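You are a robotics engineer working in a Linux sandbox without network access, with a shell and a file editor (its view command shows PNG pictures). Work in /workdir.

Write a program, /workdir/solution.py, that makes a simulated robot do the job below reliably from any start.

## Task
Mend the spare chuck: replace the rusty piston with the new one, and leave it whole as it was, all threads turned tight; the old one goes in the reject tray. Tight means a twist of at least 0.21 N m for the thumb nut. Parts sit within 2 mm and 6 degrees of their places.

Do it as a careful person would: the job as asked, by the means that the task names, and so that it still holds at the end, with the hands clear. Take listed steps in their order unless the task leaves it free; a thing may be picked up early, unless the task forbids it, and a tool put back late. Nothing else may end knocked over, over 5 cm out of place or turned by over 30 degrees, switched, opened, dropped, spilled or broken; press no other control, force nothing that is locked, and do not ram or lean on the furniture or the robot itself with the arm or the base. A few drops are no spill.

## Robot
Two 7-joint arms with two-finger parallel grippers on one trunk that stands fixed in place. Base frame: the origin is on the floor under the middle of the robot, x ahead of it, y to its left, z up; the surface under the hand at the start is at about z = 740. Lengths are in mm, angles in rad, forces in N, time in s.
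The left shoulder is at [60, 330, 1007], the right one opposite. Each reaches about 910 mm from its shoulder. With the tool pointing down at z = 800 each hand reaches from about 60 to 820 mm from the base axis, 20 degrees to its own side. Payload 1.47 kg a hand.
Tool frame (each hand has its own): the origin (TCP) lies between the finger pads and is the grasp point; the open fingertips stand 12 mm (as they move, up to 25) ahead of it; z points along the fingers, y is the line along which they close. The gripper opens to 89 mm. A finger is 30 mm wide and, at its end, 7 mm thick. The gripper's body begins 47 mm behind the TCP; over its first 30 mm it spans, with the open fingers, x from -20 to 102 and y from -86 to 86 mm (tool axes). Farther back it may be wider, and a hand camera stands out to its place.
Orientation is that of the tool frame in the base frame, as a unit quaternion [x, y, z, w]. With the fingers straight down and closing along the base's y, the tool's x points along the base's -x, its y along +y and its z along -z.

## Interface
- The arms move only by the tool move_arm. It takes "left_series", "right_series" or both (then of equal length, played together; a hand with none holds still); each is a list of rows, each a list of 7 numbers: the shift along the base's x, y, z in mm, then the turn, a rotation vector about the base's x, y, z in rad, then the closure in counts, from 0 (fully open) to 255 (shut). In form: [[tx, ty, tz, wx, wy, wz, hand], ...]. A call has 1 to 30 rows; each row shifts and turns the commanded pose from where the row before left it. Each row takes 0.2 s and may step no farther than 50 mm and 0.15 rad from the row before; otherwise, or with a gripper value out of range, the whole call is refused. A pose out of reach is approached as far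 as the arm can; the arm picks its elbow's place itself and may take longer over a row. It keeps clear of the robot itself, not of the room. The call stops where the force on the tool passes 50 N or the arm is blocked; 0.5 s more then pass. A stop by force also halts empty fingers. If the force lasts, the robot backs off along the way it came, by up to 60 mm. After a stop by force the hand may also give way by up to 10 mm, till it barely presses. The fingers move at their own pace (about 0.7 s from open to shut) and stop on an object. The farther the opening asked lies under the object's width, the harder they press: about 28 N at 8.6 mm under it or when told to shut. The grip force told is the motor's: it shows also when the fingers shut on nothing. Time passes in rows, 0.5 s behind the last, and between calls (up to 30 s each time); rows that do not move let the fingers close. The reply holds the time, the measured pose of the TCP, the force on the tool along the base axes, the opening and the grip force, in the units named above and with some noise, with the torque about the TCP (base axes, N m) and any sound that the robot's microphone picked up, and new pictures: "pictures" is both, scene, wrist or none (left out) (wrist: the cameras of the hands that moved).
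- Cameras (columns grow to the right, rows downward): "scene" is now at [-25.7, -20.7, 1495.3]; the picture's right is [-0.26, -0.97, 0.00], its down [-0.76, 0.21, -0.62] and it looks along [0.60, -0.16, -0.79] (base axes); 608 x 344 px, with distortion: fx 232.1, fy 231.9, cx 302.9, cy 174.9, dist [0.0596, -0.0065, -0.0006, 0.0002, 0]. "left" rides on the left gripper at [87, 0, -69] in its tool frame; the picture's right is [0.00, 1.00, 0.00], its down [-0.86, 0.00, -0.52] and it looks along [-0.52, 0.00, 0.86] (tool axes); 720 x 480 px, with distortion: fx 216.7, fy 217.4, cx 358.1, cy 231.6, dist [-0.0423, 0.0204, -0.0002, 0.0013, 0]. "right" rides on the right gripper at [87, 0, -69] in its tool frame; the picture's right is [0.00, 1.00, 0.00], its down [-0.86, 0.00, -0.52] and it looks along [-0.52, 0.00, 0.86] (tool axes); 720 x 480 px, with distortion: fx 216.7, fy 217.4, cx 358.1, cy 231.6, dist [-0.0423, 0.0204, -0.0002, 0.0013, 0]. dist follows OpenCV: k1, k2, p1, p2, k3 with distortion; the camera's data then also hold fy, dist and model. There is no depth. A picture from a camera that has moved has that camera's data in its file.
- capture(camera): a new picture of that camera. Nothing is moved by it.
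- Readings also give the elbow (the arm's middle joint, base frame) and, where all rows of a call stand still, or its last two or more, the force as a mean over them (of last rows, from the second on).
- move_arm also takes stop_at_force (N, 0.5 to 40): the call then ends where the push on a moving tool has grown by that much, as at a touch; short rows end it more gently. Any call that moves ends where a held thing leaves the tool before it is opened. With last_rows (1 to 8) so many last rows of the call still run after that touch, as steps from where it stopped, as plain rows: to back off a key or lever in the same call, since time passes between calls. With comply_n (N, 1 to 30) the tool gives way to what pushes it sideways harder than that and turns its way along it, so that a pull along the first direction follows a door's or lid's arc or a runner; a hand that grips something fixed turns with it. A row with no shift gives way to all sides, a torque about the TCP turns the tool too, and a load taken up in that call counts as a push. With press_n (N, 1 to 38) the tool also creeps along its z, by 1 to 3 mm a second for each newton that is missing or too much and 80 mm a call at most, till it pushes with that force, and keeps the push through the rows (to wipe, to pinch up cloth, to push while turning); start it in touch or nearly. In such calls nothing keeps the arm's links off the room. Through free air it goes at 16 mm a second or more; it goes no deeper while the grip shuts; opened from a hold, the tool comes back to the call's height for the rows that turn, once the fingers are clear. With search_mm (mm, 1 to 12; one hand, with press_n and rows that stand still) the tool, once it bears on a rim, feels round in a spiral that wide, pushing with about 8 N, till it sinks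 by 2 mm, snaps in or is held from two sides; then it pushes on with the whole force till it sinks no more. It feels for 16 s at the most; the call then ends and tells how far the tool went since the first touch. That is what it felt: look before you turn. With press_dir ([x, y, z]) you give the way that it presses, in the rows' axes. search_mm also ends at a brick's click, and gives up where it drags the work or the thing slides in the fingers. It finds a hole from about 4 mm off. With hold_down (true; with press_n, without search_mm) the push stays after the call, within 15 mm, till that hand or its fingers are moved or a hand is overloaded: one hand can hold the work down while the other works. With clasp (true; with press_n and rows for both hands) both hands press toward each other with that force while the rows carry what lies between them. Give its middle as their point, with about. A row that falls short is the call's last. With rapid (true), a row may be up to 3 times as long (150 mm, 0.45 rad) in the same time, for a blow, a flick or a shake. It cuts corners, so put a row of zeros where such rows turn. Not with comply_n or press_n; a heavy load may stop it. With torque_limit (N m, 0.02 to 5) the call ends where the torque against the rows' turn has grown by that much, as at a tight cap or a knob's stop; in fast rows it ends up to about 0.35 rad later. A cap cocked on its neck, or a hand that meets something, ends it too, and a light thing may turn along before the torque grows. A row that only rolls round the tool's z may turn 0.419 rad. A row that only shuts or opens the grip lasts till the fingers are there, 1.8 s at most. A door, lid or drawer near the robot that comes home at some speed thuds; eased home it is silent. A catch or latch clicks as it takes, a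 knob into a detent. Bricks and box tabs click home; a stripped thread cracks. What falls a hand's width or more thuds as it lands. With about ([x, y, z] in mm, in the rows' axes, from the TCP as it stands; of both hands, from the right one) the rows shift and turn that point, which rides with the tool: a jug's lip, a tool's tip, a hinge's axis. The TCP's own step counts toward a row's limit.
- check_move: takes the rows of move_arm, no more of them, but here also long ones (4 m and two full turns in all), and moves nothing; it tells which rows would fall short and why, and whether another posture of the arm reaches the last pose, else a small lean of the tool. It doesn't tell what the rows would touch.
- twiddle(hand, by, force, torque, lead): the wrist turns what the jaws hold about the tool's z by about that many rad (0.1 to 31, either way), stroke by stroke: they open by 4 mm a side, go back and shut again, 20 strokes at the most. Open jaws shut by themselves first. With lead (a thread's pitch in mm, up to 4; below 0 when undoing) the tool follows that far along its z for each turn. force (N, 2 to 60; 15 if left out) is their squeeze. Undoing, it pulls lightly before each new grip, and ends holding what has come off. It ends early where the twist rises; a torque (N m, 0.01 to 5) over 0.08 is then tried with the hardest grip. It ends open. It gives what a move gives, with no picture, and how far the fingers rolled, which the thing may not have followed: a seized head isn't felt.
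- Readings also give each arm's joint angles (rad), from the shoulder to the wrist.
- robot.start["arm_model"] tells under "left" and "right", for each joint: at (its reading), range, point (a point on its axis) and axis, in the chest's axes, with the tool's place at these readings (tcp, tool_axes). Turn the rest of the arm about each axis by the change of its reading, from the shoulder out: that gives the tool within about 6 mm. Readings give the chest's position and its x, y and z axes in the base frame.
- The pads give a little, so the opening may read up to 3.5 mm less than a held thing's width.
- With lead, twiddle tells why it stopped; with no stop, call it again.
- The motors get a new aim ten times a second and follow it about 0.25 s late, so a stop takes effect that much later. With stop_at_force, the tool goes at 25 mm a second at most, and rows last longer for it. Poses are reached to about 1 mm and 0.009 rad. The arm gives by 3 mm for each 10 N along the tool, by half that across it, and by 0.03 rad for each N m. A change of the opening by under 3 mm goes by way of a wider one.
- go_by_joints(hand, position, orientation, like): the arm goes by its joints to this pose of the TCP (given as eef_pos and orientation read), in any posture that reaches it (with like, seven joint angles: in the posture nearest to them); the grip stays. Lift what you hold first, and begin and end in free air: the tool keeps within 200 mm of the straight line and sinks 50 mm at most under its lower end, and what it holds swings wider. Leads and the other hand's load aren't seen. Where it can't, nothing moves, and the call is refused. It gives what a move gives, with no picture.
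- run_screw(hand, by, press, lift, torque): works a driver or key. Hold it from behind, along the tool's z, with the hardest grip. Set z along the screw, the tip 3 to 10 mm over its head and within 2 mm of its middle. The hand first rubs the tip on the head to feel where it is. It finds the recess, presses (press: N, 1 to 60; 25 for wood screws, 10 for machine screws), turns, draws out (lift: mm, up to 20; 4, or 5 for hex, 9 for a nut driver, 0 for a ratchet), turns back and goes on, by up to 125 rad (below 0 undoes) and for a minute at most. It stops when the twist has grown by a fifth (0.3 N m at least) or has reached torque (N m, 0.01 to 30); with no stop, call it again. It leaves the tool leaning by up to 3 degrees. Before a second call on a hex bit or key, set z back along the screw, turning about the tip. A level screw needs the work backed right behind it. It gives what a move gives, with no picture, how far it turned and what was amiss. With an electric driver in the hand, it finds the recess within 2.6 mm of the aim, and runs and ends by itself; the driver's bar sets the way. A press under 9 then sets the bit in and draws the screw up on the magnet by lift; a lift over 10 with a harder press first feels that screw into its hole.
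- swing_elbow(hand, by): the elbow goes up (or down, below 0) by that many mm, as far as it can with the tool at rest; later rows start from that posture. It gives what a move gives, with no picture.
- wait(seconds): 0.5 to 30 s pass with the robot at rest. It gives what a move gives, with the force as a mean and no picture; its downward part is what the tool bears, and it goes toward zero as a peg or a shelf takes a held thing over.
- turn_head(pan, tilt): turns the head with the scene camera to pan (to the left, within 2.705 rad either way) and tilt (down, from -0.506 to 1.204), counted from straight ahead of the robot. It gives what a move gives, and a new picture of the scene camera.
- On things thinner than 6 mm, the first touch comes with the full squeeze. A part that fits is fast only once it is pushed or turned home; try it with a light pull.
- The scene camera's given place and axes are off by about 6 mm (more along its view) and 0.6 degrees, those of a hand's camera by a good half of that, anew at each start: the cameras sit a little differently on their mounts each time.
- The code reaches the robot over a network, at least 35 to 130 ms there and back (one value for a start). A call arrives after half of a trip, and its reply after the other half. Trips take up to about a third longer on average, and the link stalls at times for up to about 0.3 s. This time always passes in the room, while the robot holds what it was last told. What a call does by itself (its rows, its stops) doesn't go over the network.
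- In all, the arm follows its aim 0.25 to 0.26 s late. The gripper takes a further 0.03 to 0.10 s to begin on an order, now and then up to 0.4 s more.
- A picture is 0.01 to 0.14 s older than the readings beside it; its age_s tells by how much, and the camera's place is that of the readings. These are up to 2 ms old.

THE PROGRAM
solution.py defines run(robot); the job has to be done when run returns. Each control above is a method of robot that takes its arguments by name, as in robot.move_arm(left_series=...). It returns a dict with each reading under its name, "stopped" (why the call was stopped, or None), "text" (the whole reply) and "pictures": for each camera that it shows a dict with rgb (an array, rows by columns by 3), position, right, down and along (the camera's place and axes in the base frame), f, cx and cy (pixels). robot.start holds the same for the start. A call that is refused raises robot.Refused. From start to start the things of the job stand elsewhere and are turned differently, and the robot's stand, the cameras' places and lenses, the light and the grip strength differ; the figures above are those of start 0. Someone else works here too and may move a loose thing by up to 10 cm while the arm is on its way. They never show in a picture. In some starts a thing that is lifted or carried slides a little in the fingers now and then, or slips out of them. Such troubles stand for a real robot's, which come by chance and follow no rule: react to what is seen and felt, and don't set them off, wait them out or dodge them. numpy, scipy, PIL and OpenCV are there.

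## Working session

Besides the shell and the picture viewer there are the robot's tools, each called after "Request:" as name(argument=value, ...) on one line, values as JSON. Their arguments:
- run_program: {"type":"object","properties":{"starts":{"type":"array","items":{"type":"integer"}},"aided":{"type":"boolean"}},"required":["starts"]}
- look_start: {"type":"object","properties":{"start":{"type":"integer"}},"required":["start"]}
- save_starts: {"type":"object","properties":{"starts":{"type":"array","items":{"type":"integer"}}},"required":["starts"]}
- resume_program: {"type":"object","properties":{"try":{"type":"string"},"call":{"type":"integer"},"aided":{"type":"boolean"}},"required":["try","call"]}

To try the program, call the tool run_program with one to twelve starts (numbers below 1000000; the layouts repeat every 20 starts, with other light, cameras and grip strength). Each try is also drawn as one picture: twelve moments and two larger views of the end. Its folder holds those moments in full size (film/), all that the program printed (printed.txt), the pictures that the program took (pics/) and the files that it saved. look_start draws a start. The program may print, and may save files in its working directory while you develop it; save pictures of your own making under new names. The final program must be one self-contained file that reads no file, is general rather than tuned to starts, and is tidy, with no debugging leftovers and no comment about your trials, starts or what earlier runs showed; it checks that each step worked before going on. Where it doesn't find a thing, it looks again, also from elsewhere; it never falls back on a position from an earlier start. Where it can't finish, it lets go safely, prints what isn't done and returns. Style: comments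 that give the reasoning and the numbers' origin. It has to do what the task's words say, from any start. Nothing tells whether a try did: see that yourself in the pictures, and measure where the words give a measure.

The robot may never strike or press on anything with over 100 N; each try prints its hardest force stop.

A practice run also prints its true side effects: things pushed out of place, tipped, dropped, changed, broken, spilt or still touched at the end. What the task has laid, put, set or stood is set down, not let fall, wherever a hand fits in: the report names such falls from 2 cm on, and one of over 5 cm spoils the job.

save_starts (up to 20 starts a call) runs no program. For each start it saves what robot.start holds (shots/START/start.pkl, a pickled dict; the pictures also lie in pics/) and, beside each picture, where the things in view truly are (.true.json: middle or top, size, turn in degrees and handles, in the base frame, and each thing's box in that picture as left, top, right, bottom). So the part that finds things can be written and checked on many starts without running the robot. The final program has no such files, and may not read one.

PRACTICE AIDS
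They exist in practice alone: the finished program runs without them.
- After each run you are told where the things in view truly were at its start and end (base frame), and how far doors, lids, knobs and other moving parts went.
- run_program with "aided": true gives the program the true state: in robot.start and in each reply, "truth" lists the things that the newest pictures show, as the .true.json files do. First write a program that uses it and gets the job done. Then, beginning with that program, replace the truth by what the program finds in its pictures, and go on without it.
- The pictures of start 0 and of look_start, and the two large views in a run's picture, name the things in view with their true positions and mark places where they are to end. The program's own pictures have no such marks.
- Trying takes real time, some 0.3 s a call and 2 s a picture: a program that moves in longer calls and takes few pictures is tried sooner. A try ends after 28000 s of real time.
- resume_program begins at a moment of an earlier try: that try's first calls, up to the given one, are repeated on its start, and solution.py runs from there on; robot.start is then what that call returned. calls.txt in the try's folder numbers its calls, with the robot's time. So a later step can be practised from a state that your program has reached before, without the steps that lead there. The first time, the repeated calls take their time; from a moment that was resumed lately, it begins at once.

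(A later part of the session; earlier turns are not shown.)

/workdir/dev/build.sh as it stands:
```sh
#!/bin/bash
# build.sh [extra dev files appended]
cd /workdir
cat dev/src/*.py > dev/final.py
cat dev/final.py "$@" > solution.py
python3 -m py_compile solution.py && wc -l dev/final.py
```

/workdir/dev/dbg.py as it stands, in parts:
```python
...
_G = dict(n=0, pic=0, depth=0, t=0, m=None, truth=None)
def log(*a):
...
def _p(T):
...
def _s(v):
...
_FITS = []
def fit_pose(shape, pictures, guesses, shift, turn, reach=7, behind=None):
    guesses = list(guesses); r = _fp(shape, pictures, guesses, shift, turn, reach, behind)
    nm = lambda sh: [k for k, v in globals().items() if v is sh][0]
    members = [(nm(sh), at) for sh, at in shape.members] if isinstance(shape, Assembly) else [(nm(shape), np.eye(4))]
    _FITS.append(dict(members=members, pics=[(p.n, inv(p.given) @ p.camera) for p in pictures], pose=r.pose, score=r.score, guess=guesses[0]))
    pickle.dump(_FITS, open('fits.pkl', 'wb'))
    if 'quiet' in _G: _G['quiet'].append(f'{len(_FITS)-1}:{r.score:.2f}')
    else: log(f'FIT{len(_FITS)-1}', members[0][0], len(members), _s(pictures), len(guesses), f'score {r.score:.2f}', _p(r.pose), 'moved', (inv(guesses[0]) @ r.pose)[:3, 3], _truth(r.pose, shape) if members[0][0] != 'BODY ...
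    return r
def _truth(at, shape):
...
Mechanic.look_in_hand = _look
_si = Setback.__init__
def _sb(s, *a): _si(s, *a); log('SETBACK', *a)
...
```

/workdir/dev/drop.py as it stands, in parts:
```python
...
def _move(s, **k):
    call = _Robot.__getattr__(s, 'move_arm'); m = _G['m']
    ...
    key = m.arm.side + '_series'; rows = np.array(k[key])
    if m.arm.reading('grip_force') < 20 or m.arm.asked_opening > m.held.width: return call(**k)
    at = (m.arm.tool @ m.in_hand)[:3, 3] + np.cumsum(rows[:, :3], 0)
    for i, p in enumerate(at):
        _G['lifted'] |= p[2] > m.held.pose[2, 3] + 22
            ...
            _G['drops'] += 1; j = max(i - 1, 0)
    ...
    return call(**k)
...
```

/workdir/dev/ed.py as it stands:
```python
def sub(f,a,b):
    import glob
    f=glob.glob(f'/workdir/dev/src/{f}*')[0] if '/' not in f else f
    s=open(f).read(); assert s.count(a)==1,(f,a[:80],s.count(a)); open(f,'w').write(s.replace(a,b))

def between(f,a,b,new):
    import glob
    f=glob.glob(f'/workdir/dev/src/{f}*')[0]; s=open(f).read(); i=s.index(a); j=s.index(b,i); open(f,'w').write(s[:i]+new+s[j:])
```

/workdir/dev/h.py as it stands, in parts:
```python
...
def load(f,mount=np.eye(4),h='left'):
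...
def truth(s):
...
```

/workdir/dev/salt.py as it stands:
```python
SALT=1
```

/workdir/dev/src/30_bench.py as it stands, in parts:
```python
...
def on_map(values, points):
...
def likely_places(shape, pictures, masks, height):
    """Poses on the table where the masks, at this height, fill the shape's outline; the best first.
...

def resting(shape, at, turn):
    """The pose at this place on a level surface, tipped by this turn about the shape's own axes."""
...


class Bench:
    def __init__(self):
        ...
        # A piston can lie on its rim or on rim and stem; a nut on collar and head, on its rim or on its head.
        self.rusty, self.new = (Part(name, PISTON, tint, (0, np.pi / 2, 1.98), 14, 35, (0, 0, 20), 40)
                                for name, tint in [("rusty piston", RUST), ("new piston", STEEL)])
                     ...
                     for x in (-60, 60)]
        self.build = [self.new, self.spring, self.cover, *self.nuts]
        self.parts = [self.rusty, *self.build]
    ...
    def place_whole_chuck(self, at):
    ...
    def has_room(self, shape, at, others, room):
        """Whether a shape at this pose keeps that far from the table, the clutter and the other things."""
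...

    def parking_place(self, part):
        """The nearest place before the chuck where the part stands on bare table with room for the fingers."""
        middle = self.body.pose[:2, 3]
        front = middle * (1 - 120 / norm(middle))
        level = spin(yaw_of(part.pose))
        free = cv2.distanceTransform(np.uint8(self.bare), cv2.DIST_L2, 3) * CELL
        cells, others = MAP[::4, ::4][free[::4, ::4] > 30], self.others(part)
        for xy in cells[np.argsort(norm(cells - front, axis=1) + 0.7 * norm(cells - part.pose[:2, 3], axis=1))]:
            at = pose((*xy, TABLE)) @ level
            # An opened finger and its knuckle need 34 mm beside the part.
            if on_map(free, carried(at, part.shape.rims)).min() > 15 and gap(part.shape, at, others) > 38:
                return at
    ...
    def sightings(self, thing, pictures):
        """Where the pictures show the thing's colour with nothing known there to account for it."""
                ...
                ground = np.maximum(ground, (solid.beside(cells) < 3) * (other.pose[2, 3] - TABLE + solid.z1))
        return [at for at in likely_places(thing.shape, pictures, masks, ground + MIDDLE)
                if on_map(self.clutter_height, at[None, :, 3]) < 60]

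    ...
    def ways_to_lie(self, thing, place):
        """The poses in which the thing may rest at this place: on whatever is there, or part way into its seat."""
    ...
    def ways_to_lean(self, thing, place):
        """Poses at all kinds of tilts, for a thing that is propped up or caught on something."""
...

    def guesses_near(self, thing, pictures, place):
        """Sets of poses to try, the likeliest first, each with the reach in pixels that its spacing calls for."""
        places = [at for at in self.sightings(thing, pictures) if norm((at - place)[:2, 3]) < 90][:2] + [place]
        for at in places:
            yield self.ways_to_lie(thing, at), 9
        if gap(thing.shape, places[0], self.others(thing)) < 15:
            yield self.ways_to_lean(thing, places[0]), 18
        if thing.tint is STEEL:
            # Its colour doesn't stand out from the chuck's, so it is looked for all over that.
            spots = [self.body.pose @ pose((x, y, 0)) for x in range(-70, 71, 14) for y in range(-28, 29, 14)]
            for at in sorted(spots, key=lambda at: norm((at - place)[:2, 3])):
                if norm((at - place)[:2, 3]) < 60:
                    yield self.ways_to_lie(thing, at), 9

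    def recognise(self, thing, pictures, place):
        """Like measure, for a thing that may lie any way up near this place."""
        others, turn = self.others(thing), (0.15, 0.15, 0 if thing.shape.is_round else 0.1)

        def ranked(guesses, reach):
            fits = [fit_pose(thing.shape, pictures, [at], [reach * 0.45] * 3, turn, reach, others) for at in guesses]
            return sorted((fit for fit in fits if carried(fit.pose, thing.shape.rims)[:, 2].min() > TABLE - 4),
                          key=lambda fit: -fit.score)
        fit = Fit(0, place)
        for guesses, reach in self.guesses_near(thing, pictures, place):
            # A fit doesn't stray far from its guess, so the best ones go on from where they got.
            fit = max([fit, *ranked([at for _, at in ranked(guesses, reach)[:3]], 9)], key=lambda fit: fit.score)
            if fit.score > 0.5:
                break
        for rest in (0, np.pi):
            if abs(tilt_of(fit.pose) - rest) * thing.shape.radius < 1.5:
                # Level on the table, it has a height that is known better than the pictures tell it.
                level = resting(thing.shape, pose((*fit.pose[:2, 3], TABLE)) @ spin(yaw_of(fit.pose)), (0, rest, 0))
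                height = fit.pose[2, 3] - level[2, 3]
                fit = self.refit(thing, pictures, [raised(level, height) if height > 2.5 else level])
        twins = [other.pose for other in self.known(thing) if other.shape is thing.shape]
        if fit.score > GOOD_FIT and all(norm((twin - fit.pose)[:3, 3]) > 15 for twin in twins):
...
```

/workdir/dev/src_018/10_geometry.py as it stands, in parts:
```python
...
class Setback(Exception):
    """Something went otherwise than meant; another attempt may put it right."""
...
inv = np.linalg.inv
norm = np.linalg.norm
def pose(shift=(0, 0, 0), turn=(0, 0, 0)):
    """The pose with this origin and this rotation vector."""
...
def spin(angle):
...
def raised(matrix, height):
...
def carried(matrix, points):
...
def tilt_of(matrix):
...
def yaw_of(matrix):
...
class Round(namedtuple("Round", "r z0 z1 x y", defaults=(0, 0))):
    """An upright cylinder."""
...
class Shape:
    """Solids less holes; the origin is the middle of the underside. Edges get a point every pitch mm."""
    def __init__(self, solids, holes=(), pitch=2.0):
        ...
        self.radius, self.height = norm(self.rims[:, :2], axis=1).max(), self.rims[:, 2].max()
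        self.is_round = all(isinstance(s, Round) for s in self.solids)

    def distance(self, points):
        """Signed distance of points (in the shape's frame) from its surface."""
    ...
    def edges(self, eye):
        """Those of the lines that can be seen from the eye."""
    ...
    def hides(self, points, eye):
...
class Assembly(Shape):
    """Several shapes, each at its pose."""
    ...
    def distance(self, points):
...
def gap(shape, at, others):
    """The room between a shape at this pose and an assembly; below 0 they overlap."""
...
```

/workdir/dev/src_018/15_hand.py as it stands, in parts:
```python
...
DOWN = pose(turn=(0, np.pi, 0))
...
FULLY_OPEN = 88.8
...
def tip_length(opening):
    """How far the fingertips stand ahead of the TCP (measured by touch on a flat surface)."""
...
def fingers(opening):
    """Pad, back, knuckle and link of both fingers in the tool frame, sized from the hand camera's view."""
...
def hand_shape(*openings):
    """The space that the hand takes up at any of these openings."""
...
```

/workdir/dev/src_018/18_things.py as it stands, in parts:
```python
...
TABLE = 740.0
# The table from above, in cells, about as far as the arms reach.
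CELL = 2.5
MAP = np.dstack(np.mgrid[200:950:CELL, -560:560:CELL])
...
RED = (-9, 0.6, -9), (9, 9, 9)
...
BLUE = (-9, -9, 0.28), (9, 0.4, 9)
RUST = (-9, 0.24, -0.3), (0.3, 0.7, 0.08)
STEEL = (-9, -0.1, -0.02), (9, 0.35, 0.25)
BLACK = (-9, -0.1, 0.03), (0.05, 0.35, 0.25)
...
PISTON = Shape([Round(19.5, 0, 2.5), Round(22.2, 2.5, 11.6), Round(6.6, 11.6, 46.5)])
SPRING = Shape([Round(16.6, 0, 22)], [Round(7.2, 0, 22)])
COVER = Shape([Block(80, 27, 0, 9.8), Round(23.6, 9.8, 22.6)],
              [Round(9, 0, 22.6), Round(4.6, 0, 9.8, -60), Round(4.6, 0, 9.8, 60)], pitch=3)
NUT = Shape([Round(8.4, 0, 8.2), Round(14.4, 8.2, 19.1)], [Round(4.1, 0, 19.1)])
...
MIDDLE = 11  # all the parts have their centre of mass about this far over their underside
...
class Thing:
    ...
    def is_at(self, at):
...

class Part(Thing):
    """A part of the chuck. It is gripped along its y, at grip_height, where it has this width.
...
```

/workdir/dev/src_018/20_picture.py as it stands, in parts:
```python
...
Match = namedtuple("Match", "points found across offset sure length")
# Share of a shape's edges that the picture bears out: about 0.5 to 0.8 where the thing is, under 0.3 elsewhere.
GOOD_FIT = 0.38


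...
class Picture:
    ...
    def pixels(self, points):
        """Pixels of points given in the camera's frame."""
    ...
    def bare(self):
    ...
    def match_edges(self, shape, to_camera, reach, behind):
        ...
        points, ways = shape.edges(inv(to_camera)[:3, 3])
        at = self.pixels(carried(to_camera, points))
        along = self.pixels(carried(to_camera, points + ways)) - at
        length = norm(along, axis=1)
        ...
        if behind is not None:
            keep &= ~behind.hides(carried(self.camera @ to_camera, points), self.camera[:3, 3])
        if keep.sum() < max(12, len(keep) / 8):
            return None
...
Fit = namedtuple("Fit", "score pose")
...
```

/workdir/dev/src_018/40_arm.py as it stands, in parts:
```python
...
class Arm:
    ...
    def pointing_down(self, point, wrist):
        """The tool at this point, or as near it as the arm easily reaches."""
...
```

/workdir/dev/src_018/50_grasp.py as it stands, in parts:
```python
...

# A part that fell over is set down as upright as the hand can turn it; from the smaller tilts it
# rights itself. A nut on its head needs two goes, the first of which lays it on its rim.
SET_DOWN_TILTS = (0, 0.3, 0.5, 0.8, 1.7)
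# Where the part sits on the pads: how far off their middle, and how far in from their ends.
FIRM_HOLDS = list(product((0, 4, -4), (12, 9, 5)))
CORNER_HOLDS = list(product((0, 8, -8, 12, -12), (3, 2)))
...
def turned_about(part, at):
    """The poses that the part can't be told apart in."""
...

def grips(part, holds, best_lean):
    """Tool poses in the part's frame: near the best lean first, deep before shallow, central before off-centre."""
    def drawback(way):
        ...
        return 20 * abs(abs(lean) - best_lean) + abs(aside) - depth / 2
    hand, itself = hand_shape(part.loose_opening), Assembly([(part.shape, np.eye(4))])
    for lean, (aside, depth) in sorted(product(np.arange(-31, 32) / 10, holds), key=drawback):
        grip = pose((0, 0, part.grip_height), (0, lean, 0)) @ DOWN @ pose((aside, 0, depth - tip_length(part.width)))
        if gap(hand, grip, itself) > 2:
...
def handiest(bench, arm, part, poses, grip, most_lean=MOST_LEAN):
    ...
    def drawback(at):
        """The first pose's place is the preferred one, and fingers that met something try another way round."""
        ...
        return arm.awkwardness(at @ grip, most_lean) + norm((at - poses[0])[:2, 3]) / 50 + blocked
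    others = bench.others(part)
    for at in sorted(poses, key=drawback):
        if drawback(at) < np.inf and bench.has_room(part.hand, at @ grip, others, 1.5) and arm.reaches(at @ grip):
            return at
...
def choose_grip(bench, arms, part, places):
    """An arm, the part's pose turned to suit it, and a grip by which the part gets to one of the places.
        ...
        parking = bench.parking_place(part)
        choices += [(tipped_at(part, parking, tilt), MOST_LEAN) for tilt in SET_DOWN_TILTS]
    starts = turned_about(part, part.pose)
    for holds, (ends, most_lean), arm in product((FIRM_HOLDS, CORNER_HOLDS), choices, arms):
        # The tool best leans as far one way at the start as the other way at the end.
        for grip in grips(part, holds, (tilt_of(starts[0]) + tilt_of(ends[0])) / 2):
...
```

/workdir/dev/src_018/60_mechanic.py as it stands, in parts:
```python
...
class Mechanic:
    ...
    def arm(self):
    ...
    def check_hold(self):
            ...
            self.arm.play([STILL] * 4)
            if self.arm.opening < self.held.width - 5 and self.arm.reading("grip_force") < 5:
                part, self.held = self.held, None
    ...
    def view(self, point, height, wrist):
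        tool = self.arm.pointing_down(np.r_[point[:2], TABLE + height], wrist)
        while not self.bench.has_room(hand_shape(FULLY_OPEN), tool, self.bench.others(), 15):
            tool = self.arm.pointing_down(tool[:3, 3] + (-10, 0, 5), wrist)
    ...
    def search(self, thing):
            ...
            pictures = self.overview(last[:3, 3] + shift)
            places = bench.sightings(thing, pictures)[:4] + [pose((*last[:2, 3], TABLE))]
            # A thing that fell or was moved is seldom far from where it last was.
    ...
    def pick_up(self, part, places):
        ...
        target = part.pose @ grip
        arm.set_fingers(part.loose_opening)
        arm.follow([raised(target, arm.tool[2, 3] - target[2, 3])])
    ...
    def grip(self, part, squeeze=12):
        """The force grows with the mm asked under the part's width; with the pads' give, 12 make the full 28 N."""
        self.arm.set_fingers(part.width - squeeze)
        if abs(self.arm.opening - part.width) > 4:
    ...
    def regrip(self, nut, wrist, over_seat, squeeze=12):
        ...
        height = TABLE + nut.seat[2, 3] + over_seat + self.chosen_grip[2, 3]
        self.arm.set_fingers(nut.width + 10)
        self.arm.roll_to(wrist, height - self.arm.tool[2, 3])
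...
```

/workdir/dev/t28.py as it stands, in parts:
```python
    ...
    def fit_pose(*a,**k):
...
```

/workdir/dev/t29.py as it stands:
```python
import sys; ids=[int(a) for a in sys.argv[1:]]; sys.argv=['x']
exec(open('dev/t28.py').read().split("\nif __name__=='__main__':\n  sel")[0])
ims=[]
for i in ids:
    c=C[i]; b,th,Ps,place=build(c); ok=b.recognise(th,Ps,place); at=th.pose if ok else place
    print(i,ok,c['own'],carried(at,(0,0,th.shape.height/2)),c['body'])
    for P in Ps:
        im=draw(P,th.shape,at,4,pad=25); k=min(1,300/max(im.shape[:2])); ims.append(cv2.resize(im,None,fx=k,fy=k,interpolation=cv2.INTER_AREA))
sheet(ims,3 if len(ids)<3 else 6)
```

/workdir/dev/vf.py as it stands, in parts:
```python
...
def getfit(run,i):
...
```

View /workdir/pics/a.png

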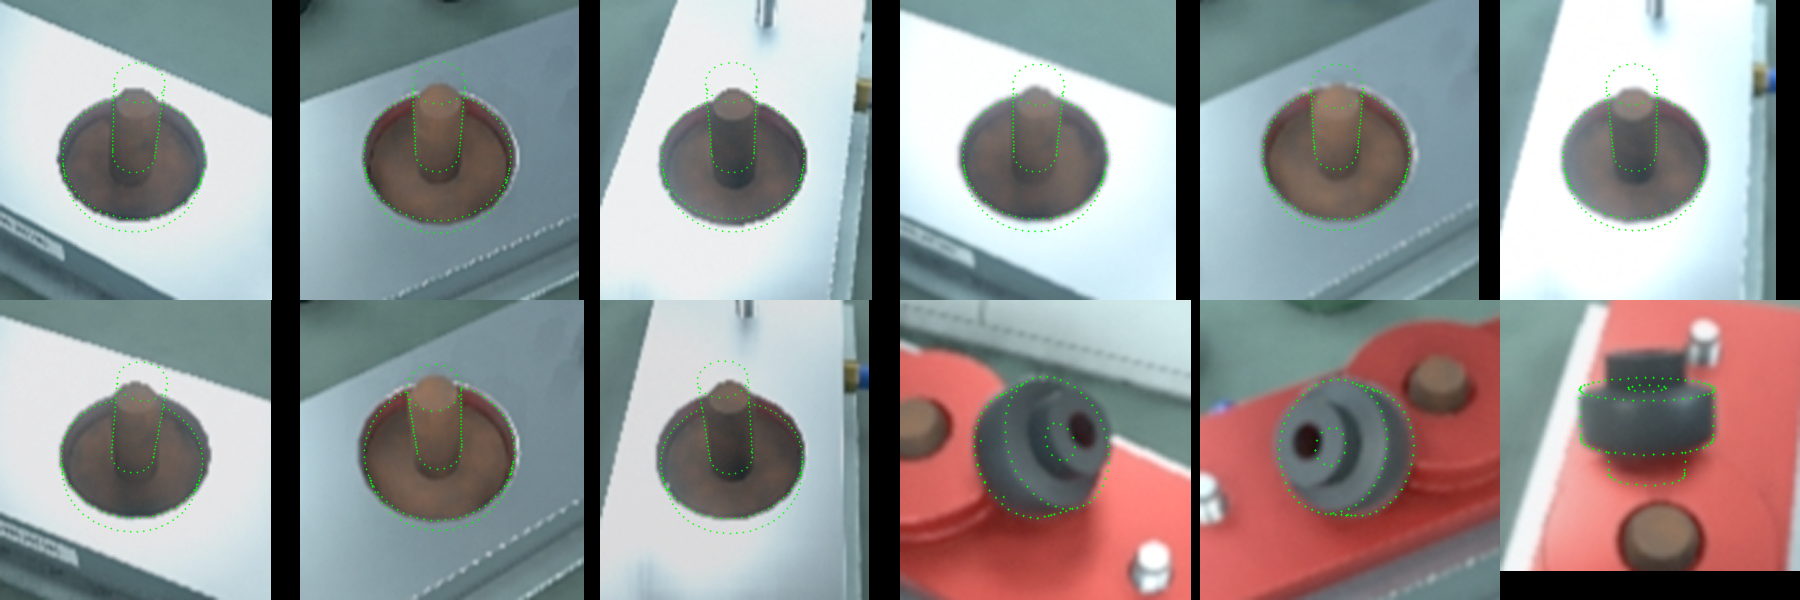

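```bash
cd /workdir && export OMP_NUM_THREADS=1 OPENBLAS_NUM_THREADS=1; F="'piston' in c['name'] and c['d']<90 and c['own']['centre'][2]>778"; grep -h piston /tmp/r[01].txt | sort -k2 -n | awk '{print $2}' >/dev/null; python3 dev/t28.py 0 1 "$F and 'new' not in c['name'] or $F and c['own']['centre'][2]<790" > /tmp/a.txt & sleep 5; python3 - <<'E'
exec(open('/workdir/dev/ed.py').read())
sub('20','''            keep &= ~behind.hides(carried(self.camera @ to_camera, points), self.camera[:3, 3])
''','''            # An edge right against another thing proves nothing, as it may be that thing's.
            placed = carried(self.camera @ to_camera, points)
            keep &= ~behind.hides(placed, self.camera[:3, 3]) & (behind.distance(placed) > 1.5)
''')
E
python3 dev/t28.py 0 1 "$F" ; wait; echo; cat /tmp/a.txt
```

```text
GOOD 2 012_start0 new piston d 3 old True score 0.47 err 1.5 tilt 0/0 n 27 2s
GOOD 3 012_start0 new piston d 3 old True score 0.47 err 1.4 tilt 0/0 n 27 2s
GOOD 97 017_start2 rusty piston d 6 old True score 0.54 err 2.4 tilt 0/0 n 27 2s
GOOD 123 018_start21 rusty piston d 6 old True score 0.48 err 1.8 tilt 0/0 n 27 2s
GOOD 124 018_start21 rusty piston d 2 old True score 0.61 err 2.0 tilt 0/0 n 27 2s
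GOOD 125 018_start21 rusty piston d 3 old True score 0.58 err 0.7 tilt 0/0 n 27 2s
GOOD 150 018_start24 rusty piston d 17 old True score 0.55 err 0.8 tilt 56/54 n 151 15s
GOOD 153 018_start24 new piston d 2 old True score 0.52 err 1.2 tilt 0/0 n 27 3s
GOOD 156 018_start25 rusty piston d 5 old True score 0.44 err 1.1 tilt 0/0 n 27 3s
GOOD 157 018_start25 rusty piston d 8 old True score 0.58 err 0.7 tilt 43/43 n 151 16s
GOOD 164 018_start26 rusty piston d 13 old True score 0.61 err 1.6 tilt 30/30 n 139 15s
GOOD 170 018_start27 new piston d 2 old True score 0.52 err 0.7 tilt 0/0 n 27 3s
GOOD 180 018_start29 rusty piston d 3 old True score 0.69 err 1.5 tilt 0/0 n 21 2s
GOOD 188 018_start31 new piston d 16 old False score 0.58 err 1.4 tilt 0/0 n 282 26s

GOOD 2 012_start0 new piston d 3 old True score 0.45 err 1.5 tilt 0/0 n 27 2s
GOOD 3 012_start0 new piston d 3 old True score 0.45 err 1.3 tilt 0/0 n 1000 83s
WRONG 97 017_start2 rusty piston d 6 old True score 0.39 err 8.4 tilt 0/0 n 152 15s
WRONG 123 018_start21 rusty piston d 6 old True score 0.50 err 7.9 tilt 0/0 n 27 3s
GOOD 124 018_start21 rusty piston d 2 old True score 0.61 err 2.0 tilt 0/0 n 27 2s
GOOD 125 018_start21 rusty piston d 3 old True score 0.58 err 0.7 tilt 0/0 n 27 3s
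GOOD 150 018_start24 rusty piston d 17 old True score 0.53 err 0.8 tilt 56/54 n 151 15s
GOOD 153 018_start24 new piston d 2 old True score 0.51 err 1.0 tilt 0/0 n 27 3s
WRONG 156 018_start25 rusty piston d 5 old True score 0.45 err 5.3 tilt 5/0 n 151 15s
GOOD 157 018_start25 rusty piston d 8 old True score 0.56 err 0.7 tilt 43/43 n 151 15s
GOOD 164 018_start26 rusty piston d 13 old True score 0.61 err 1.6 tilt 30/30 n 139 14s
GOOD 170 018_start27 new piston d 2 old True score 0.50 err 0.8 tilt 0/0 n 27 3s
GOOD 180 018_start29 rusty piston d 3 old True score 0.69 err 1.5 tilt 0/0 n 21 2s
```

```bash
cd /workdir && python3 - <<'E'
exec(open('/workdir/dev/ed.py').read())
between('30','    def guesses_near(','        for rest in (0, np.pi):','''    def guesses_near(self, thing, pictures, place):
        """Sets of poses to try, the likeliest first, each with the reach in pixels that its spacing calls for."""
        def away(at):
            return norm((at - place)[:2, 3])
        # From afar, a thing of unknown height can seem to be up to 90 mm from where it is.
        places = [at for at in self.sightings(thing, pictures) if away(at) < 90][:2] + [place]
        yield from ((self.ways_to_lie(thing, at), 9) for at in places)
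        if gap(thing.shape, places[0], self.others(thing)) < 15:
            yield self.ways_to_lean(thing, places[0]), 18
        if thing.tint is self.body.tint:
            # Its colour doesn't stand out from the chuck's, so it is looked for all over that.
            spots = [self.body.pose @ pose((x, y, 0)) for x in range(-70, 71, 14) for y in range(-28, 29, 14)]
            yield from ((self.ways_to_lie(thing, at), 9) for at in sorted(spots, key=away) if away(at) < 90)

    def recognise(self, thing, pictures, place):
        """Like measure, for a thing that may lie any way up near this place."""
        shape, others = thing.shape, self.others(thing)

        def ranked(guesses, reach):
            turn = (0.15, 0.15, 0 if shape.is_round else 0.1)
            fits = [fit_pose(shape, pictures, [at], [0.45 * reach] * 3, turn, reach, others) for at in guesses]
            over_table = [fit for fit in fits if carried(fit.pose, shape.rims)[:, 2].min() > TABLE - 4]
            return sorted(over_table, key=lambda fit: -fit.score)
        fit = Fit(0, place)
        for guesses, reach in self.guesses_near(thing, pictures, place):
            # A fit doesn't stray far from its guess, so the best go on from where they got, either way up.
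            best = [at @ way_up for _, at in ranked(guesses, reach)[:3] for way_up in (np.eye(4), shape.turned_over)]
            fit = max([fit, *ranked(best, 9)], key=lambda fit: fit.score)
            if fit.score > SURE_FIT:
                break
''')
sub('30','''            if abs(tilt_of(fit.pose) - rest) * thing.shape.radius < 1.5:''','''            if abs(tilt_of(fit.pose) - rest) * shape.radius < 1.5:''')
sub('30','''level = resting(thing.shape, pose((*fit.pose[:2, 3], TABLE)) @ spin(yaw_of(fit.pose)), (0, rest, 0))''','''level = resting(shape, on_table(fit.pose), (0, rest, 0))''')
sub('30','if other.shape is thing.shape]','if other.shape is shape]')
sub('30','def resting(shape','''def on_table(at):
    """The upright pose on the table under this one."""
    return pose((*at[:2, 3], TABLE)) @ spin(yaw_of(at))


def resting(shape''')
sub('20','GOOD_FIT = 0.38\n','GOOD_FIT, SURE_FIT = 0.38, 0.5\n')
sub('10','''        self.is_round = all(''','''        # Turned over like this, its widest solid is where it was.
        waist = self.rims[norm(self.rims[:, :2], axis=1) > self.radius - 0.1, 2].mean()
        self.turned_over = pose((0, 0, 2 * waist), (0, np.pi, 0))
        self.is_round = all(''')
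between('30','    def parking_place(','        free = cv2.distanceTransform','''    def parking_place(self, part):
        """A place before the chuck where the part stands on bare table with room for the fingers.

        The nuts fan out to the sides and the cover goes farthest, so that no part is carried over another.
        The table next to the chuck stays free for whatever may fall off it.
        """
        middle = self.body.pose[:2, 3]
        before = 240 if part is self.cover else 170 if part in self.nuts else 145
        wish = middle + 2.4 * ((self.body.pose @ part.seat)[:2, 3] - middle) - (before, 0)
        level = spin(yaw_of(part.pose))
''')
sub('30','norm(cells - front, axis=1) + 0.7 * norm(cells - part.pose[:2, 3], axis=1)','norm(cells - wish, axis=1)')
sub('60','[pose((*last[:2, 3], TABLE))]','[on_table(last)]')
sub('60','''        while not self.bench.has_room(hand_shape(FULLY_OPEN)''','''        # Nearer to the other hand, the robot's guard against hitting itself may hold both arms fast.
        while norm((tool - self.arms[1].tool)[:2, 3]) < 300:
            tool = self.arm.pointing_down(tool[:3, 3] + (0, 20 * self.arm.outward, 0), wrist)
        while not self.bench.has_room(hand_shape(FULLY_OPEN)''')
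E
export OMP_NUM_THREADS=1 OPENBLAS_NUM_THREADS=1
(for k in 0 1; do python3 dev/t28.py $k 2 "True" > /tmp/r$k.txt 2>&1 & done; wait) ; cat /tmp/r[01].txt | cut -d' ' -f1 | sort | uniq -c; cat /tmp/r[01].txt | grep -v '^GOOD\|^none'; grep -h ^none /tmp/r[01].txt | sed 's/.*score //' | sort -rn | head -5
```

```text
     28 
    106 GOOD
      1 Traceback
      7 WRONG
      1 cv2.error:
     60 none
WRONG 58 017_start11 thumb nut d 547 old False score 0.46 err 553.2 tilt 149/0 n 24 2s
WRONG 132 018_start22 thumb nut d 540 old False score 0.42 err 552.3 tilt 119/0 n 24 1s
WRONG 134 018_start22 cover d 43 old False score 0.62 err 13.1 tilt 151/29 n 123 19s
WRONG 87 017_start19 cover d 5 old False score 0.67 err 12.8 tilt 180/0 n 16 2s
WRONG 93 017_start19 cover d 98 old False score 0.70 err 12.6 tilt 180/0 n 16 2s
WRONG 131 018_start22 thumb nut d 637 old False score 0.57 err 674.8 tilt 91/0 n 24 2s
WRONG 137 018_start22 cover d 64 old False score 0.65 err 13.2 tilt 151/29 n 121 18s
Traceback (most recent call last):
  File "/workdir/dev/t28.py", line 28, in <module>
    ok=b.recognise(th,Ps,place); fit_pose=_f
  File "/workdir/dev/src/30_bench.py", line 241, in recognise
    best = [at @ way_up for _, at in ranked(guesses, reach)[:3] for way_up in (np.eye(4), shape.turned_over)]
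                                     ~~~~~~^^^^^^^^^^^^^^^^
  File "/workdir/dev/src/30_bench.py", line 235, in ranked
    fits = [fit_pose(shape, pictures, [at], [0.45 * reach] * 3, turn, reach, others) for at in guesses]
            ~~~~~~~~^^^^^^^^^^^^^^^^^^^^^^^^^^^^^^^^^^^^^^^^^^^^^^^^^^^^^^^^^^^^^^^^
  File "/workdir/dev/t28.py", line 27, in fit_pose
    r=_f(*a,**k); sc.append(r); return r
  File "/workdir/dev/src/20_picture.py", line 162, in fit_pose
    x, score = fit_edges(shape, pictures, lambda x, p: inv(p.camera) @ guess @ pose(x[:3], x[3:]),
               ~~~~~~~~~^^^^^^^^^^^^^^^^^^^^^^^^^^^^^^^^^^^^^^^^^^^^^^^^^^^^^^^^^^^^^^^^^^^^^^^^^^
  File "/workdir/dev/src/20_picture.py", line 133, in fit_edges
    matches = [(p, p.match_edges(shape, to_camera(x, p), within or 1.5, behind)) for p in pictures]
                   ~~~~~~~~~~~~~^^^^^^^^^^^^^^^^^^^^^^^^^^^^^^^^^^^^^^^^^^^^^^^
  File "/workdir/dev/src/20_picture.py", line 92, in match_edges
    keep = self.shows(at) & (length > 0.05)
           ~~~~~~~~~~^^^^
  File "/workdir/dev/src/20_picture.py", line 61, in shows
    return sampled(self.clear, pixels, cv2.INTER_NEAREST) > 0
           ~~~~~~~^^^^^^^^^^^^^^^^^^^^^^^^^^^^^^^^^^^^^^^
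  File "/workdir/dev/src/20_picture.py", line 121, in sampled
    return cv2.remap(image, grid, None, how).reshape(pixels.shape[:-1] + image.shape[2:])
           ~~~~~~~~~^^^^^^^^^^^^^^^^^^^^^^^^
cv2.error: OpenCV(4.12.0) /io/opencv/modules/imgproc/src/imgwarp.cpp:1703: error: (-215:Assertion failed) !_map1.empty() in function 'remap'

0.37 err 561.5 tilt 78/37 n 15 1s
0.37 err 186.6 tilt 93/0 n 23 2s
0.37 err 164.2 tilt 66/90 n 126 10s
0.35 err 567.4 tilt 10/37 n 15 1s
0.33 err 561.0 tilt 85/37 n 15 1s
```

```bash
cd /workdir && python3 - <<'E'
exec(open('/workdir/dev/ed.py').read())
between('30','        fit = Fit(0, place)','        for rest in (0, np.pi):','''
        def evidence(fit):
            eyes = carried(inv(fit.pose), [picture.camera[:3, 3] for picture in pictures])
            return (fit.score - CHANCE_FIT) * sum(len(shape.edges(eye)[0]) for eye in eyes)
        fit = Fit(0, place)
        for guesses, reach in self.guesses_near(thing, pictures, place):
            # A fit doesn't stray far from its guess, so the best ones go on from where they got.
            fit = max([fit, *ranked([at for _, at in ranked(guesses, reach)[:3]], 9)], key=lambda fit: fit.score)
            if fit.score > SURE_FIT:
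                break
        # The outline is much the same either way up; the right way accounts for more edges.
        fit = max([fit, *ranked([fit.pose @ shape.turned_over], 9)], key=evidence)
''')
sub('20','''# Share of a shape's edges that the picture bears out: about 0.5 to 0.8 where the thing is, under 0.3 elsewhere.
GOOD_FIT, SURE_FIT = 0.38, 0.5''','''# Share of a shape's edges that the picture bears out: about 0.5 to 0.8 where the thing is, under 0.3 elsewhere.
CHANCE_FIT, GOOD_FIT, SURE_FIT = 0.2, 0.38, 0.5''')
sub('20','''        at = self.pixels(carried(to_camera, points))
        along =''','''        if not len(points):
            return None
        at = self.pixels(carried(to_camera, points))
        along =''')
sub('30','''                if on_map(self.clutter_height, at[None, :, 3]) < 60]''','''                if on_map(self.clutter_height, at[None, :, 3]) < 60 and norm(at[:2, 3]) < REACH]''')
sub('18','''# The table from above, in cells, about as far as the arms reach.
CELL = 2.5''','''# The table from above, in cells, about as far as the arms reach from the base.
CELL, REACH = 2.5, 880''')
E
cat > /tmp/p.py <<'E'
import sys; sys.argv=['x']
exec(open('dev/vf.py').read().split("if __name__")[0])
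f,sh,Ps=getfit('runs/018_start33',110)
for r in (16.5,17,17.5,18,18.5):
  print(r,[round(fit_pose(Shape(COVER.solids,COVER.holes+[Round(r,0,d)],3),Ps,[f['pose']@COVER.turned_over],(2,2,2),(.05,.05,.05),3).score,3) for d in (10,12,13,14,15,16,18)])
E
python3 /tmp/p.py
```

```text
16.5 [0.626, 0.631, 0.626, 0.626, 0.624, 0.624, 0.629]
17 [0.654, 0.657, 0.661, 0.656, 0.654, 0.651, 0.649]
17.5 [0.686, 0.693, 0.693, 0.695, 0.691, 0.688, 0.682]
18 [0.684, 0.688, 0.69, 0.692, 0.692, 0.693, 0.684]
18.5 [0.644, 0.648, 0.648, 0.649, 0.659, 0.661, 0.65]
```

```bash
cd /workdir && python3 - <<'E'
exec(open('/workdir/dev/ed.py').read())
sub('18','[Round(9, 0, 22.6), Round(4.6, 0, 9.8, -60), Round(4.6, 0, 9.8, 60)], pitch=3)','[Round(17.7, 0, 14), Round(9, 14, 22.6), Round(4.6, 0, 9.8, -60), Round(4.6, 0, 9.8, 60)], pitch=3)')
E
cat > dev/t30.py <<'E'
exec(open('/workdir/dev/h.py').read())
class R:
    start=pickle.load(open('shots/4/start.pkl','rb'))
    def check_move(s,**k): return dict(text='')
arms=[Arm(R(),'left'),Arm(R(),'right')]
for cxy in [(560,100),(660,0)]:
  b=Bench(); b.place_whole_chuck(pose((*cxy,740))@spin(np.pi/2)); b.tray.is_at(pose((-25,-250,0))@b.body.pose); b.bare[:20]=False
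  for p in (*b.nuts,b.cover,b.spring,b.rusty): p.is_at(b.parking_place(p)); print(p.name,p.pose[:2,3]-cxy)
  for p in (b.spring,b.rusty): p.is_at(b.body.pose@p.seat)
  n=b.cover
  for last in (1.0,1.15,1.3):
    SET_DOWN_TILTS=(0,.8,last)
    for d,yaw in [((-95,-10),112),((-90,0),90),((-150,0),60)]:
      n.is_at(resting(COVER,pose((*np.add(cxy,d),740))@spin(np.radians(yaw)),(0,np.pi,0))); t=time.time()
      try:
        a,s,g=choose_grip(b,arms,n,turned_about(n,b.body.pose@n.seat)); print(last,d,a.side,'tool lean',round(tilt_of(s@g@DOWN),2),'grip lean',round(tilt_of(g@DOWN),2),carried(inv(g),(0,0,7))-(0,0,tip_length(54)),f'{time.time()-t:.1f}s')
      except Setback as e: print(last,d,e,f'{time.time()-t:.1f}s')
E
python3 dev/t30.py
```

```text
thumb nut [-170. -140.]
thumb nut [-170.  140.]
cover [-240.    0.]
spring pack [-150.    0.]
rusty piston [-110.   70.]
1.0 (-95, -10) no hand can get at the cover 4.6s
1.0 (-90, 0) no hand can get at the cover 4.7s
1.0 (-150, 0) no hand can get at the cover 4.6s
1.15 (-95, -10) left tool lean 1.04 grip lean 2.1 [-4.  0. -5.] 1.7s
1.15 (-90, 0) no hand can get at the cover 4.7s
1.15 (-150, 0) left tool lean 1.04 grip lean 2.1 [-4.  0. -9.] 1.7s
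1.3 (-95, -10) left tool lean 0.74 grip lean 2.4 [ 0.  0. -5.] 1.7s
1.3 (-90, 0) left tool lean 0.74 grip lean 2.4 [-12.   0.  -2.] 4.4s
1.3 (-150, 0) left tool lean 0.74 grip lean 2.4 [ 0.  0. -5.] 1.8s
thumb nut [-170. -140.]
thumb nut [-170.  140.]
cover [-240.    0.]
spring pack [-140.    0.]
rusty piston [-120.  -80.]
1.0 (-95, -10) no hand can get at the cover 4.9s
1.0 (-90, 0) no hand can get at the cover 4.8s
1.0 (-150, 0) no hand can get at the cover 4.8s
1.15 (-95, -10) right tool lean 1.04 grip lean 2.1 [-4.  0. -5.] 2.0s
1.15 (-90, 0) no hand can get at the cover 4.9s
1.15 (-150, 0) left tool lean 1.04 grip lean 2.1 [-4.  0. -9.] 1.8s
1.3 (-95, -10) left tool lean 1.04 grip lean 2.1 [-4.  0. -5.] 1.8s
1.3 (-90, 0) left tool lean 0.74 grip lean 2.4 [-12.   0.  -2.] 4.4s
1.3 (-150, 0) left tool lean 0.74 grip lean 2.4 [ 0.  0. -5.] 1.8s
```

```bash
cd /workdir && python3 - <<'E'
exec(open('/workdir/dev/ed.py').read())
s=open('/workdir/dev/src/18_things.py').read()
s=s[:s.index('class Part(Thing):')]+'''class Handle:
    """Where a part is gripped: across this width, at this height, along its y or turned from that."""

    def __init__(self, width, height, turn=0):
        self.width, self.pose = width, raised(spin(turn), height)
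        # 7 mm a side lets the fingers pass down over it.
        self.loose_opening = width + 14
        self.hand = hand_shape(width, self.loose_opening + 4)


class Part(Thing):
    """In the body's frame, seat is a part's place and entry the height at which it first meets a hole, stem or stud."""

    def __init__(self, name, shape, tint, rests, handles, seat, entry):
        super().__init__(name, shape, tint, rests)
        self.handles, self.handle, self.seat, self.entry = handles, handles[0], pose(seat), entry
        # A slight lean of the tool adds 70 mm of reach, but a nut has to be turned about the tool's own axis.
        self.most_lean = 0.03 if shape is NUT else 0.33
        # A small part that fell over is set down as upright as the hand can turn it; from the smaller
        # tilts it rights itself. A nut on its head needs two goes, the first of which lays it on its rim.
        self.set_down_tilts = (0,) if shape is COVER else (0, 0.3, 0.5, 0.8, 1.7)
        self.blocked_ways = []


'''
open('/workdir/dev/src/18_things.py','w').write(s)
between('30','        self.rusty, self.new = (','        self.build =','''        self.rusty, self.new = (Part(name, PISTON, tint, (0, np.pi / 2, 1.98), [Handle(14, 35)], (0, 0, 20), 40)
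                                for name, tint in [("rusty piston", RUST), ("new piston", STEEL)])
        self.nuts = [Part("thumb nut", NUT, BLACK, (0, 0.9, np.pi / 2, np.pi), [Handle(30, 13)], (x, 0, 50), 58)
                     for x in (-60, 60)]
        self.spring = Part("spring pack", SPRING, BLUE, (0, np.pi / 2), [Handle(33, 16)], (0, 0, 32), 67)
        # The cover is held by its sides or, with no room beside it, by its boss.
        sides, boss = Handle(54, 7), Handle(47, 21.5, np.pi / 2)
        self.cover = Part("cover", COVER, RED, (0, np.pi), [sides, boss], (0, 0, 40), 67)
''')
between('50','# A part that fell over is set down','# Where the part sits on the pads','')
sub('50','''def grips(part, holds, best_lean):''','''def grips(part, holds, best_lean):''')
sub('50','''    hand, itself = hand_shape(part.loose_opening), Assembly([(part.shape, np.eye(4))])
''','''    handle, itself = part.handle, Assembly([(part.shape, np.eye(4))])
    hand = hand_shape(handle.loose_opening)
''')
sub('50','pose((0, 0, part.grip_height), (0, lean, 0)) @ DOWN @ pose((aside, 0, depth - tip_length(part.width)))','handle.pose @ pose(turn=(0, lean, 0)) @ DOWN @ pose((aside, 0, depth - tip_length(handle.width)))')
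sub('50','''    others = bench.others(part)
    for at in sorted(poses, key=drawback):
        if drawback(at) < np.inf and bench.has_room(part.hand,''','''    hand, others = part.handle.hand, bench.others(part)
    for at in sorted(poses, key=drawback):
        if drawback(at) < np.inf and bench.has_room(hand,''')
sub('50','for tilt in SET_DOWN_TILTS]','for tilt in part.set_down_tilts]')
sub('50','''    for holds, (ends, most_lean), arm in product((FIRM_HOLDS, CORNER_HOLDS), choices, arms):
''','''    for holds, handle, (ends, most_lean), arm in product((FIRM_HOLDS, CORNER_HOLDS), part.handles, choices, arms):
        part.handle = handle
''')
s=open('/workdir/dev/src/60_mechanic.py').read()
s=s.replace('SET_DOWN_TILTS','part.set_down_tilts').replace('part.loose_opening','part.handle.loose_opening').replace('part.width','part.handle.width').replace('nut.width','nut.handle.width').replace('self.held.width','self.held.handle.width')
open('/workdir/dev/src/60_mechanic.py','w').write(s)
s=open('/workdir/dev/drop.py').read().replace('m.held.width','m.held.handle.width'); open('/workdir/dev/drop.py','w').write(s)
E
grep -n "grip_height\|\.hand\b" dev/src/*.py
export OMP_NUM_THREADS=1 OPENBLAS_NUM_THREADS=1
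(for k in 0 1; do timeout 560 python3 dev/t28.py $k 2 "c['d']<130 or c['name']=='thumb nut' and c['place'][0]<850" > /tmp/r$k.txt 2>&1 & done; wait) ; cat /tmp/r[01].txt | cut -d' ' -f1 | sort | uniq -c; cat /tmp/r[01].txt | grep -v '^GOOD\|^none'; grep -h ^none /tmp/r[01].txt | sed 's/.*score //' | sort -rn | head -3
```

```text
dev/src/18_things.py:56:        self.hand = hand_shape(width, self.loose_opening + 4)
dev/src/50_grasp.py:42:    hand, others = part.handle.hand, bench.others(part)
    135 GOOD
      1 WRONG
     12 none
WRONG 131 018_start22 thumb nut d 637 old False score 0.57 err 674.8 tilt 91/0 n 22 1s
0.31 err 609.9 tilt 28/0 n 22 1s
0.30 err 102.8 tilt 81/0 n 22 2s
0.28 err 129.3 tilt 82/0 n 22 2s
```

```bash
cd /workdir && python3 dev/t29.py 131; python3 - <<'E'
import pickle
C=pickle.load(open('dev/cases.pkl','rb')); print([C[i]['place'] for i in (58,131,132)])
print(sorted(round(((c['own']['centre'][0]-c['body'][0])**2+(c['own']['centre'][1]-c['body'][1])**2)**.5) for c in C if c['d']<90)[-15:])
E
```

```text
131 True {'name': 'thumb nut', 'centre': [560.0, 40.0, 799.0], 'size': [30.0, 30.0, 19.0], 'yaw': -90.0, 'tilt': 0, 'foot_top_z': [790.0, 809.0]} [ 241.82 -553.54  755.45] [560.2, 100.1, 89.9]
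[[947.5, 540.0, 0.0], [297.5, -540.0, 0.0], [902.5, 457.5, 0.0]]
[185, 186, 186, 191, 192, 193, 198, 204, 207, 207, 211, 213, 217, 274, 296]
```

View /workdir/pics/a.png

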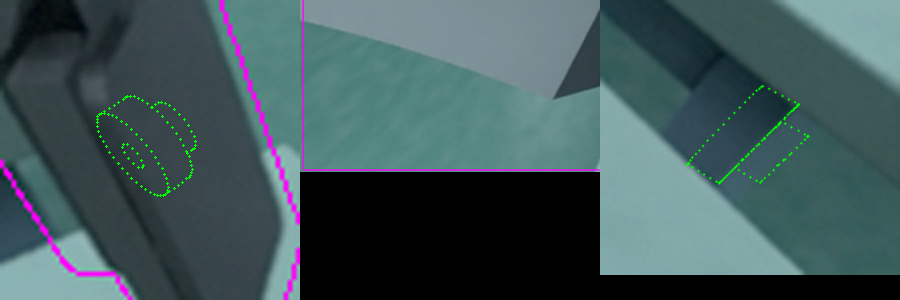

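```bash
cd /workdir && python3 - <<'E'
exec(open('/workdir/dev/h.py').read())
for s in range(20):
    T=truth(s); c=T['chuck cover']; print(s,c[:2],T['new piston'][:2]-c[:2],[(k[:8],(v[:2]-c[:2]).astype(int).tolist()) for k,v in T.items() if not any(w in k for w in ('piston','chuck','nut','disc','tray','leaf'))])
E
```

```text
0 [610.   0.] [-83. -99.] []
1 [560.  50.] [135. 112.] []
2 [560. 100.] [-201.   39.] []
3 [610. 100.] [-119.   17.] []
4 [560. 100.] [-119.  -48.] []
5 [610.   0.] [ 73. 153.] []
6 [610. 100.] [144.  28.] []
7 [610.   0.] [-69. 205.] []
8 [610. 150.] [ 65. 170.] []
9 [560. 150.] [ 96. 213.] []
10 [560. 100.] [-90.  49.] []
11 [610.  50.] [-86. 267.] []
12 [610.   0.] [-46. 199.] []
13 [660.  50.] [ 31. 165.] []
14 [560. -50.] [-140.  159.] []
15 [560.   0.] [-129.   -6.] []
16 [560.  50.] [-120.   61.] []
17 [610.   0.] [-157.   26.] []
18 [610.   0.] [-156.  194.] []
19 [610.  50.] [-142.   51.] []
```

```bash
cd /workdir && python3 - <<'E'
exec(open('/workdir/dev/ed.py').read())
sub('30','''        return [at for at in likely_places(thing.shape, pictures, masks, ground + MIDDLE)
                if on_map(self.clutter_height, at[None, :, 3]) < 60 and norm(at[:2, 3]) < REACH]''','''        # The service sheet and the room round the table have much the same colours as the parts.
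        return [at for at in likely_places(thing.shape, pictures, masks, ground + MIDDLE)
                if on_map(self.clutter_height, at[None, :, 3]) < 60 and norm((at - self.body.pose)[:2, 3]) < 450]''')
sub('18','''# The table from above, in cells, about as far as the arms reach from the base.
CELL, REACH = 2.5, 880''','''# The table from above, in cells, about as far as the arms reach.
CELL = 2.5''')
# debug: quiet fits inside recognise
sub('/workdir/dev/dbg.py','_si = Setback.__init__','''_rc = Bench.recognise
def _recognise(s, thing, pictures, place):
    _G['quiet'] = []; _G['nodump'] = True; n = len(_FITS)
    try: r = _rc(s, thing, pictures, place)
    finally: q = _G.pop('quiet'); _G.pop('nodump')
    f = next(f for f in _FITS[::-1] if f['pose'] is thing.pose) if r else max(_FITS[n:], key=lambda f: f['score'])
    _FITS[n:] = [f]; pickle.dump(_FITS, open('fits.pkl', 'wb'))
    log(f'FIT{n}', thing.name, _s(pictures), len(q), f"score {f['score']:.2f}", _p(f['pose']), _truth(f['pose'], thing.shape)); return r
Bench.recognise = _recognise
_si = Setback.__init__''')
sub('/workdir/dev/dbg.py',"""    pickle.dump(_FITS, open('fits.pkl', 'wb'))
    if 'quiet'""","""    if 'nodump' not in _G: pickle.dump(_FITS, open('fits.pkl', 'wb'))
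    if 'quiet'""")
E
echo SALT=2 > dev/salt.py; dev/build.sh dev/dbg.py dev/salt.py dev/drop.py; python3 dev/t30.py | head -9;  python3 dev/t27.py
```

```text
1450 dev/final.py
thumb nut [-170. -140.]
thumb nut [-170.  140.]
cover [-240.    0.]
spring pack [-150.    0.]
rusty piston [-110.   70.]
1.0 (-95, -10) no hand can get at the cover 3.9s
1.0 (-90, 0) no hand can get at the cover 4.1s
1.0 (-150, 0) no hand can get at the cover 4.1s
1.15 (-95, -10) no hand can get at the cover 4.1s
(469, 149) 3.14 left tool lean 0.74 grip lean 2.4 [-12.   0.  -3.] 9.9s
(469, 149) 1.57 left tool lean 0.24 grip lean 1.4 [-4.  0. -5.] 1.9s
(469, 149) 0.9 left tool lean 0.24 grip lean 0.7 [-4.  0. -5.] 1.1s
(469, 149) 0 left tool lean 0.0 grip lean 0.0 [ 0.  0. -9.] 0.0s
(495, 100) 3.14 left tool lean 0.74 grip lean 2.4 [-12.   0.  -3.] 10.4s
(495, 100) 1.57 left tool lean 0.24 grip lean 1.4 [ 0.  0. -5.] 4.8s
(495, 100) 0.9 left tool lean 0.1 grip lean 0.8 [-0.  0. -5.] 3.1s
(495, 100) 0 left tool lean 0.0 grip lean 0.0 [ 0.  0. -9.] 0.1s
(560, 225) 3.14 left tool lean 0.74 grip lean 2.4 [-12.   0.  -3.] 10.2s
(560, 225) 1.57 left tool lean 0.24 grip lean 1.4 [-4.  0. -5.] 1.5s
(560, 225) 0.9 left tool lean 0.16 grip lean 0.8 [-4.  0. -5.] 1.1s
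(560, 225) 0 left tool lean 0.0 grip lean 0.0 [ 0.  0. -9.] 0.0s
```

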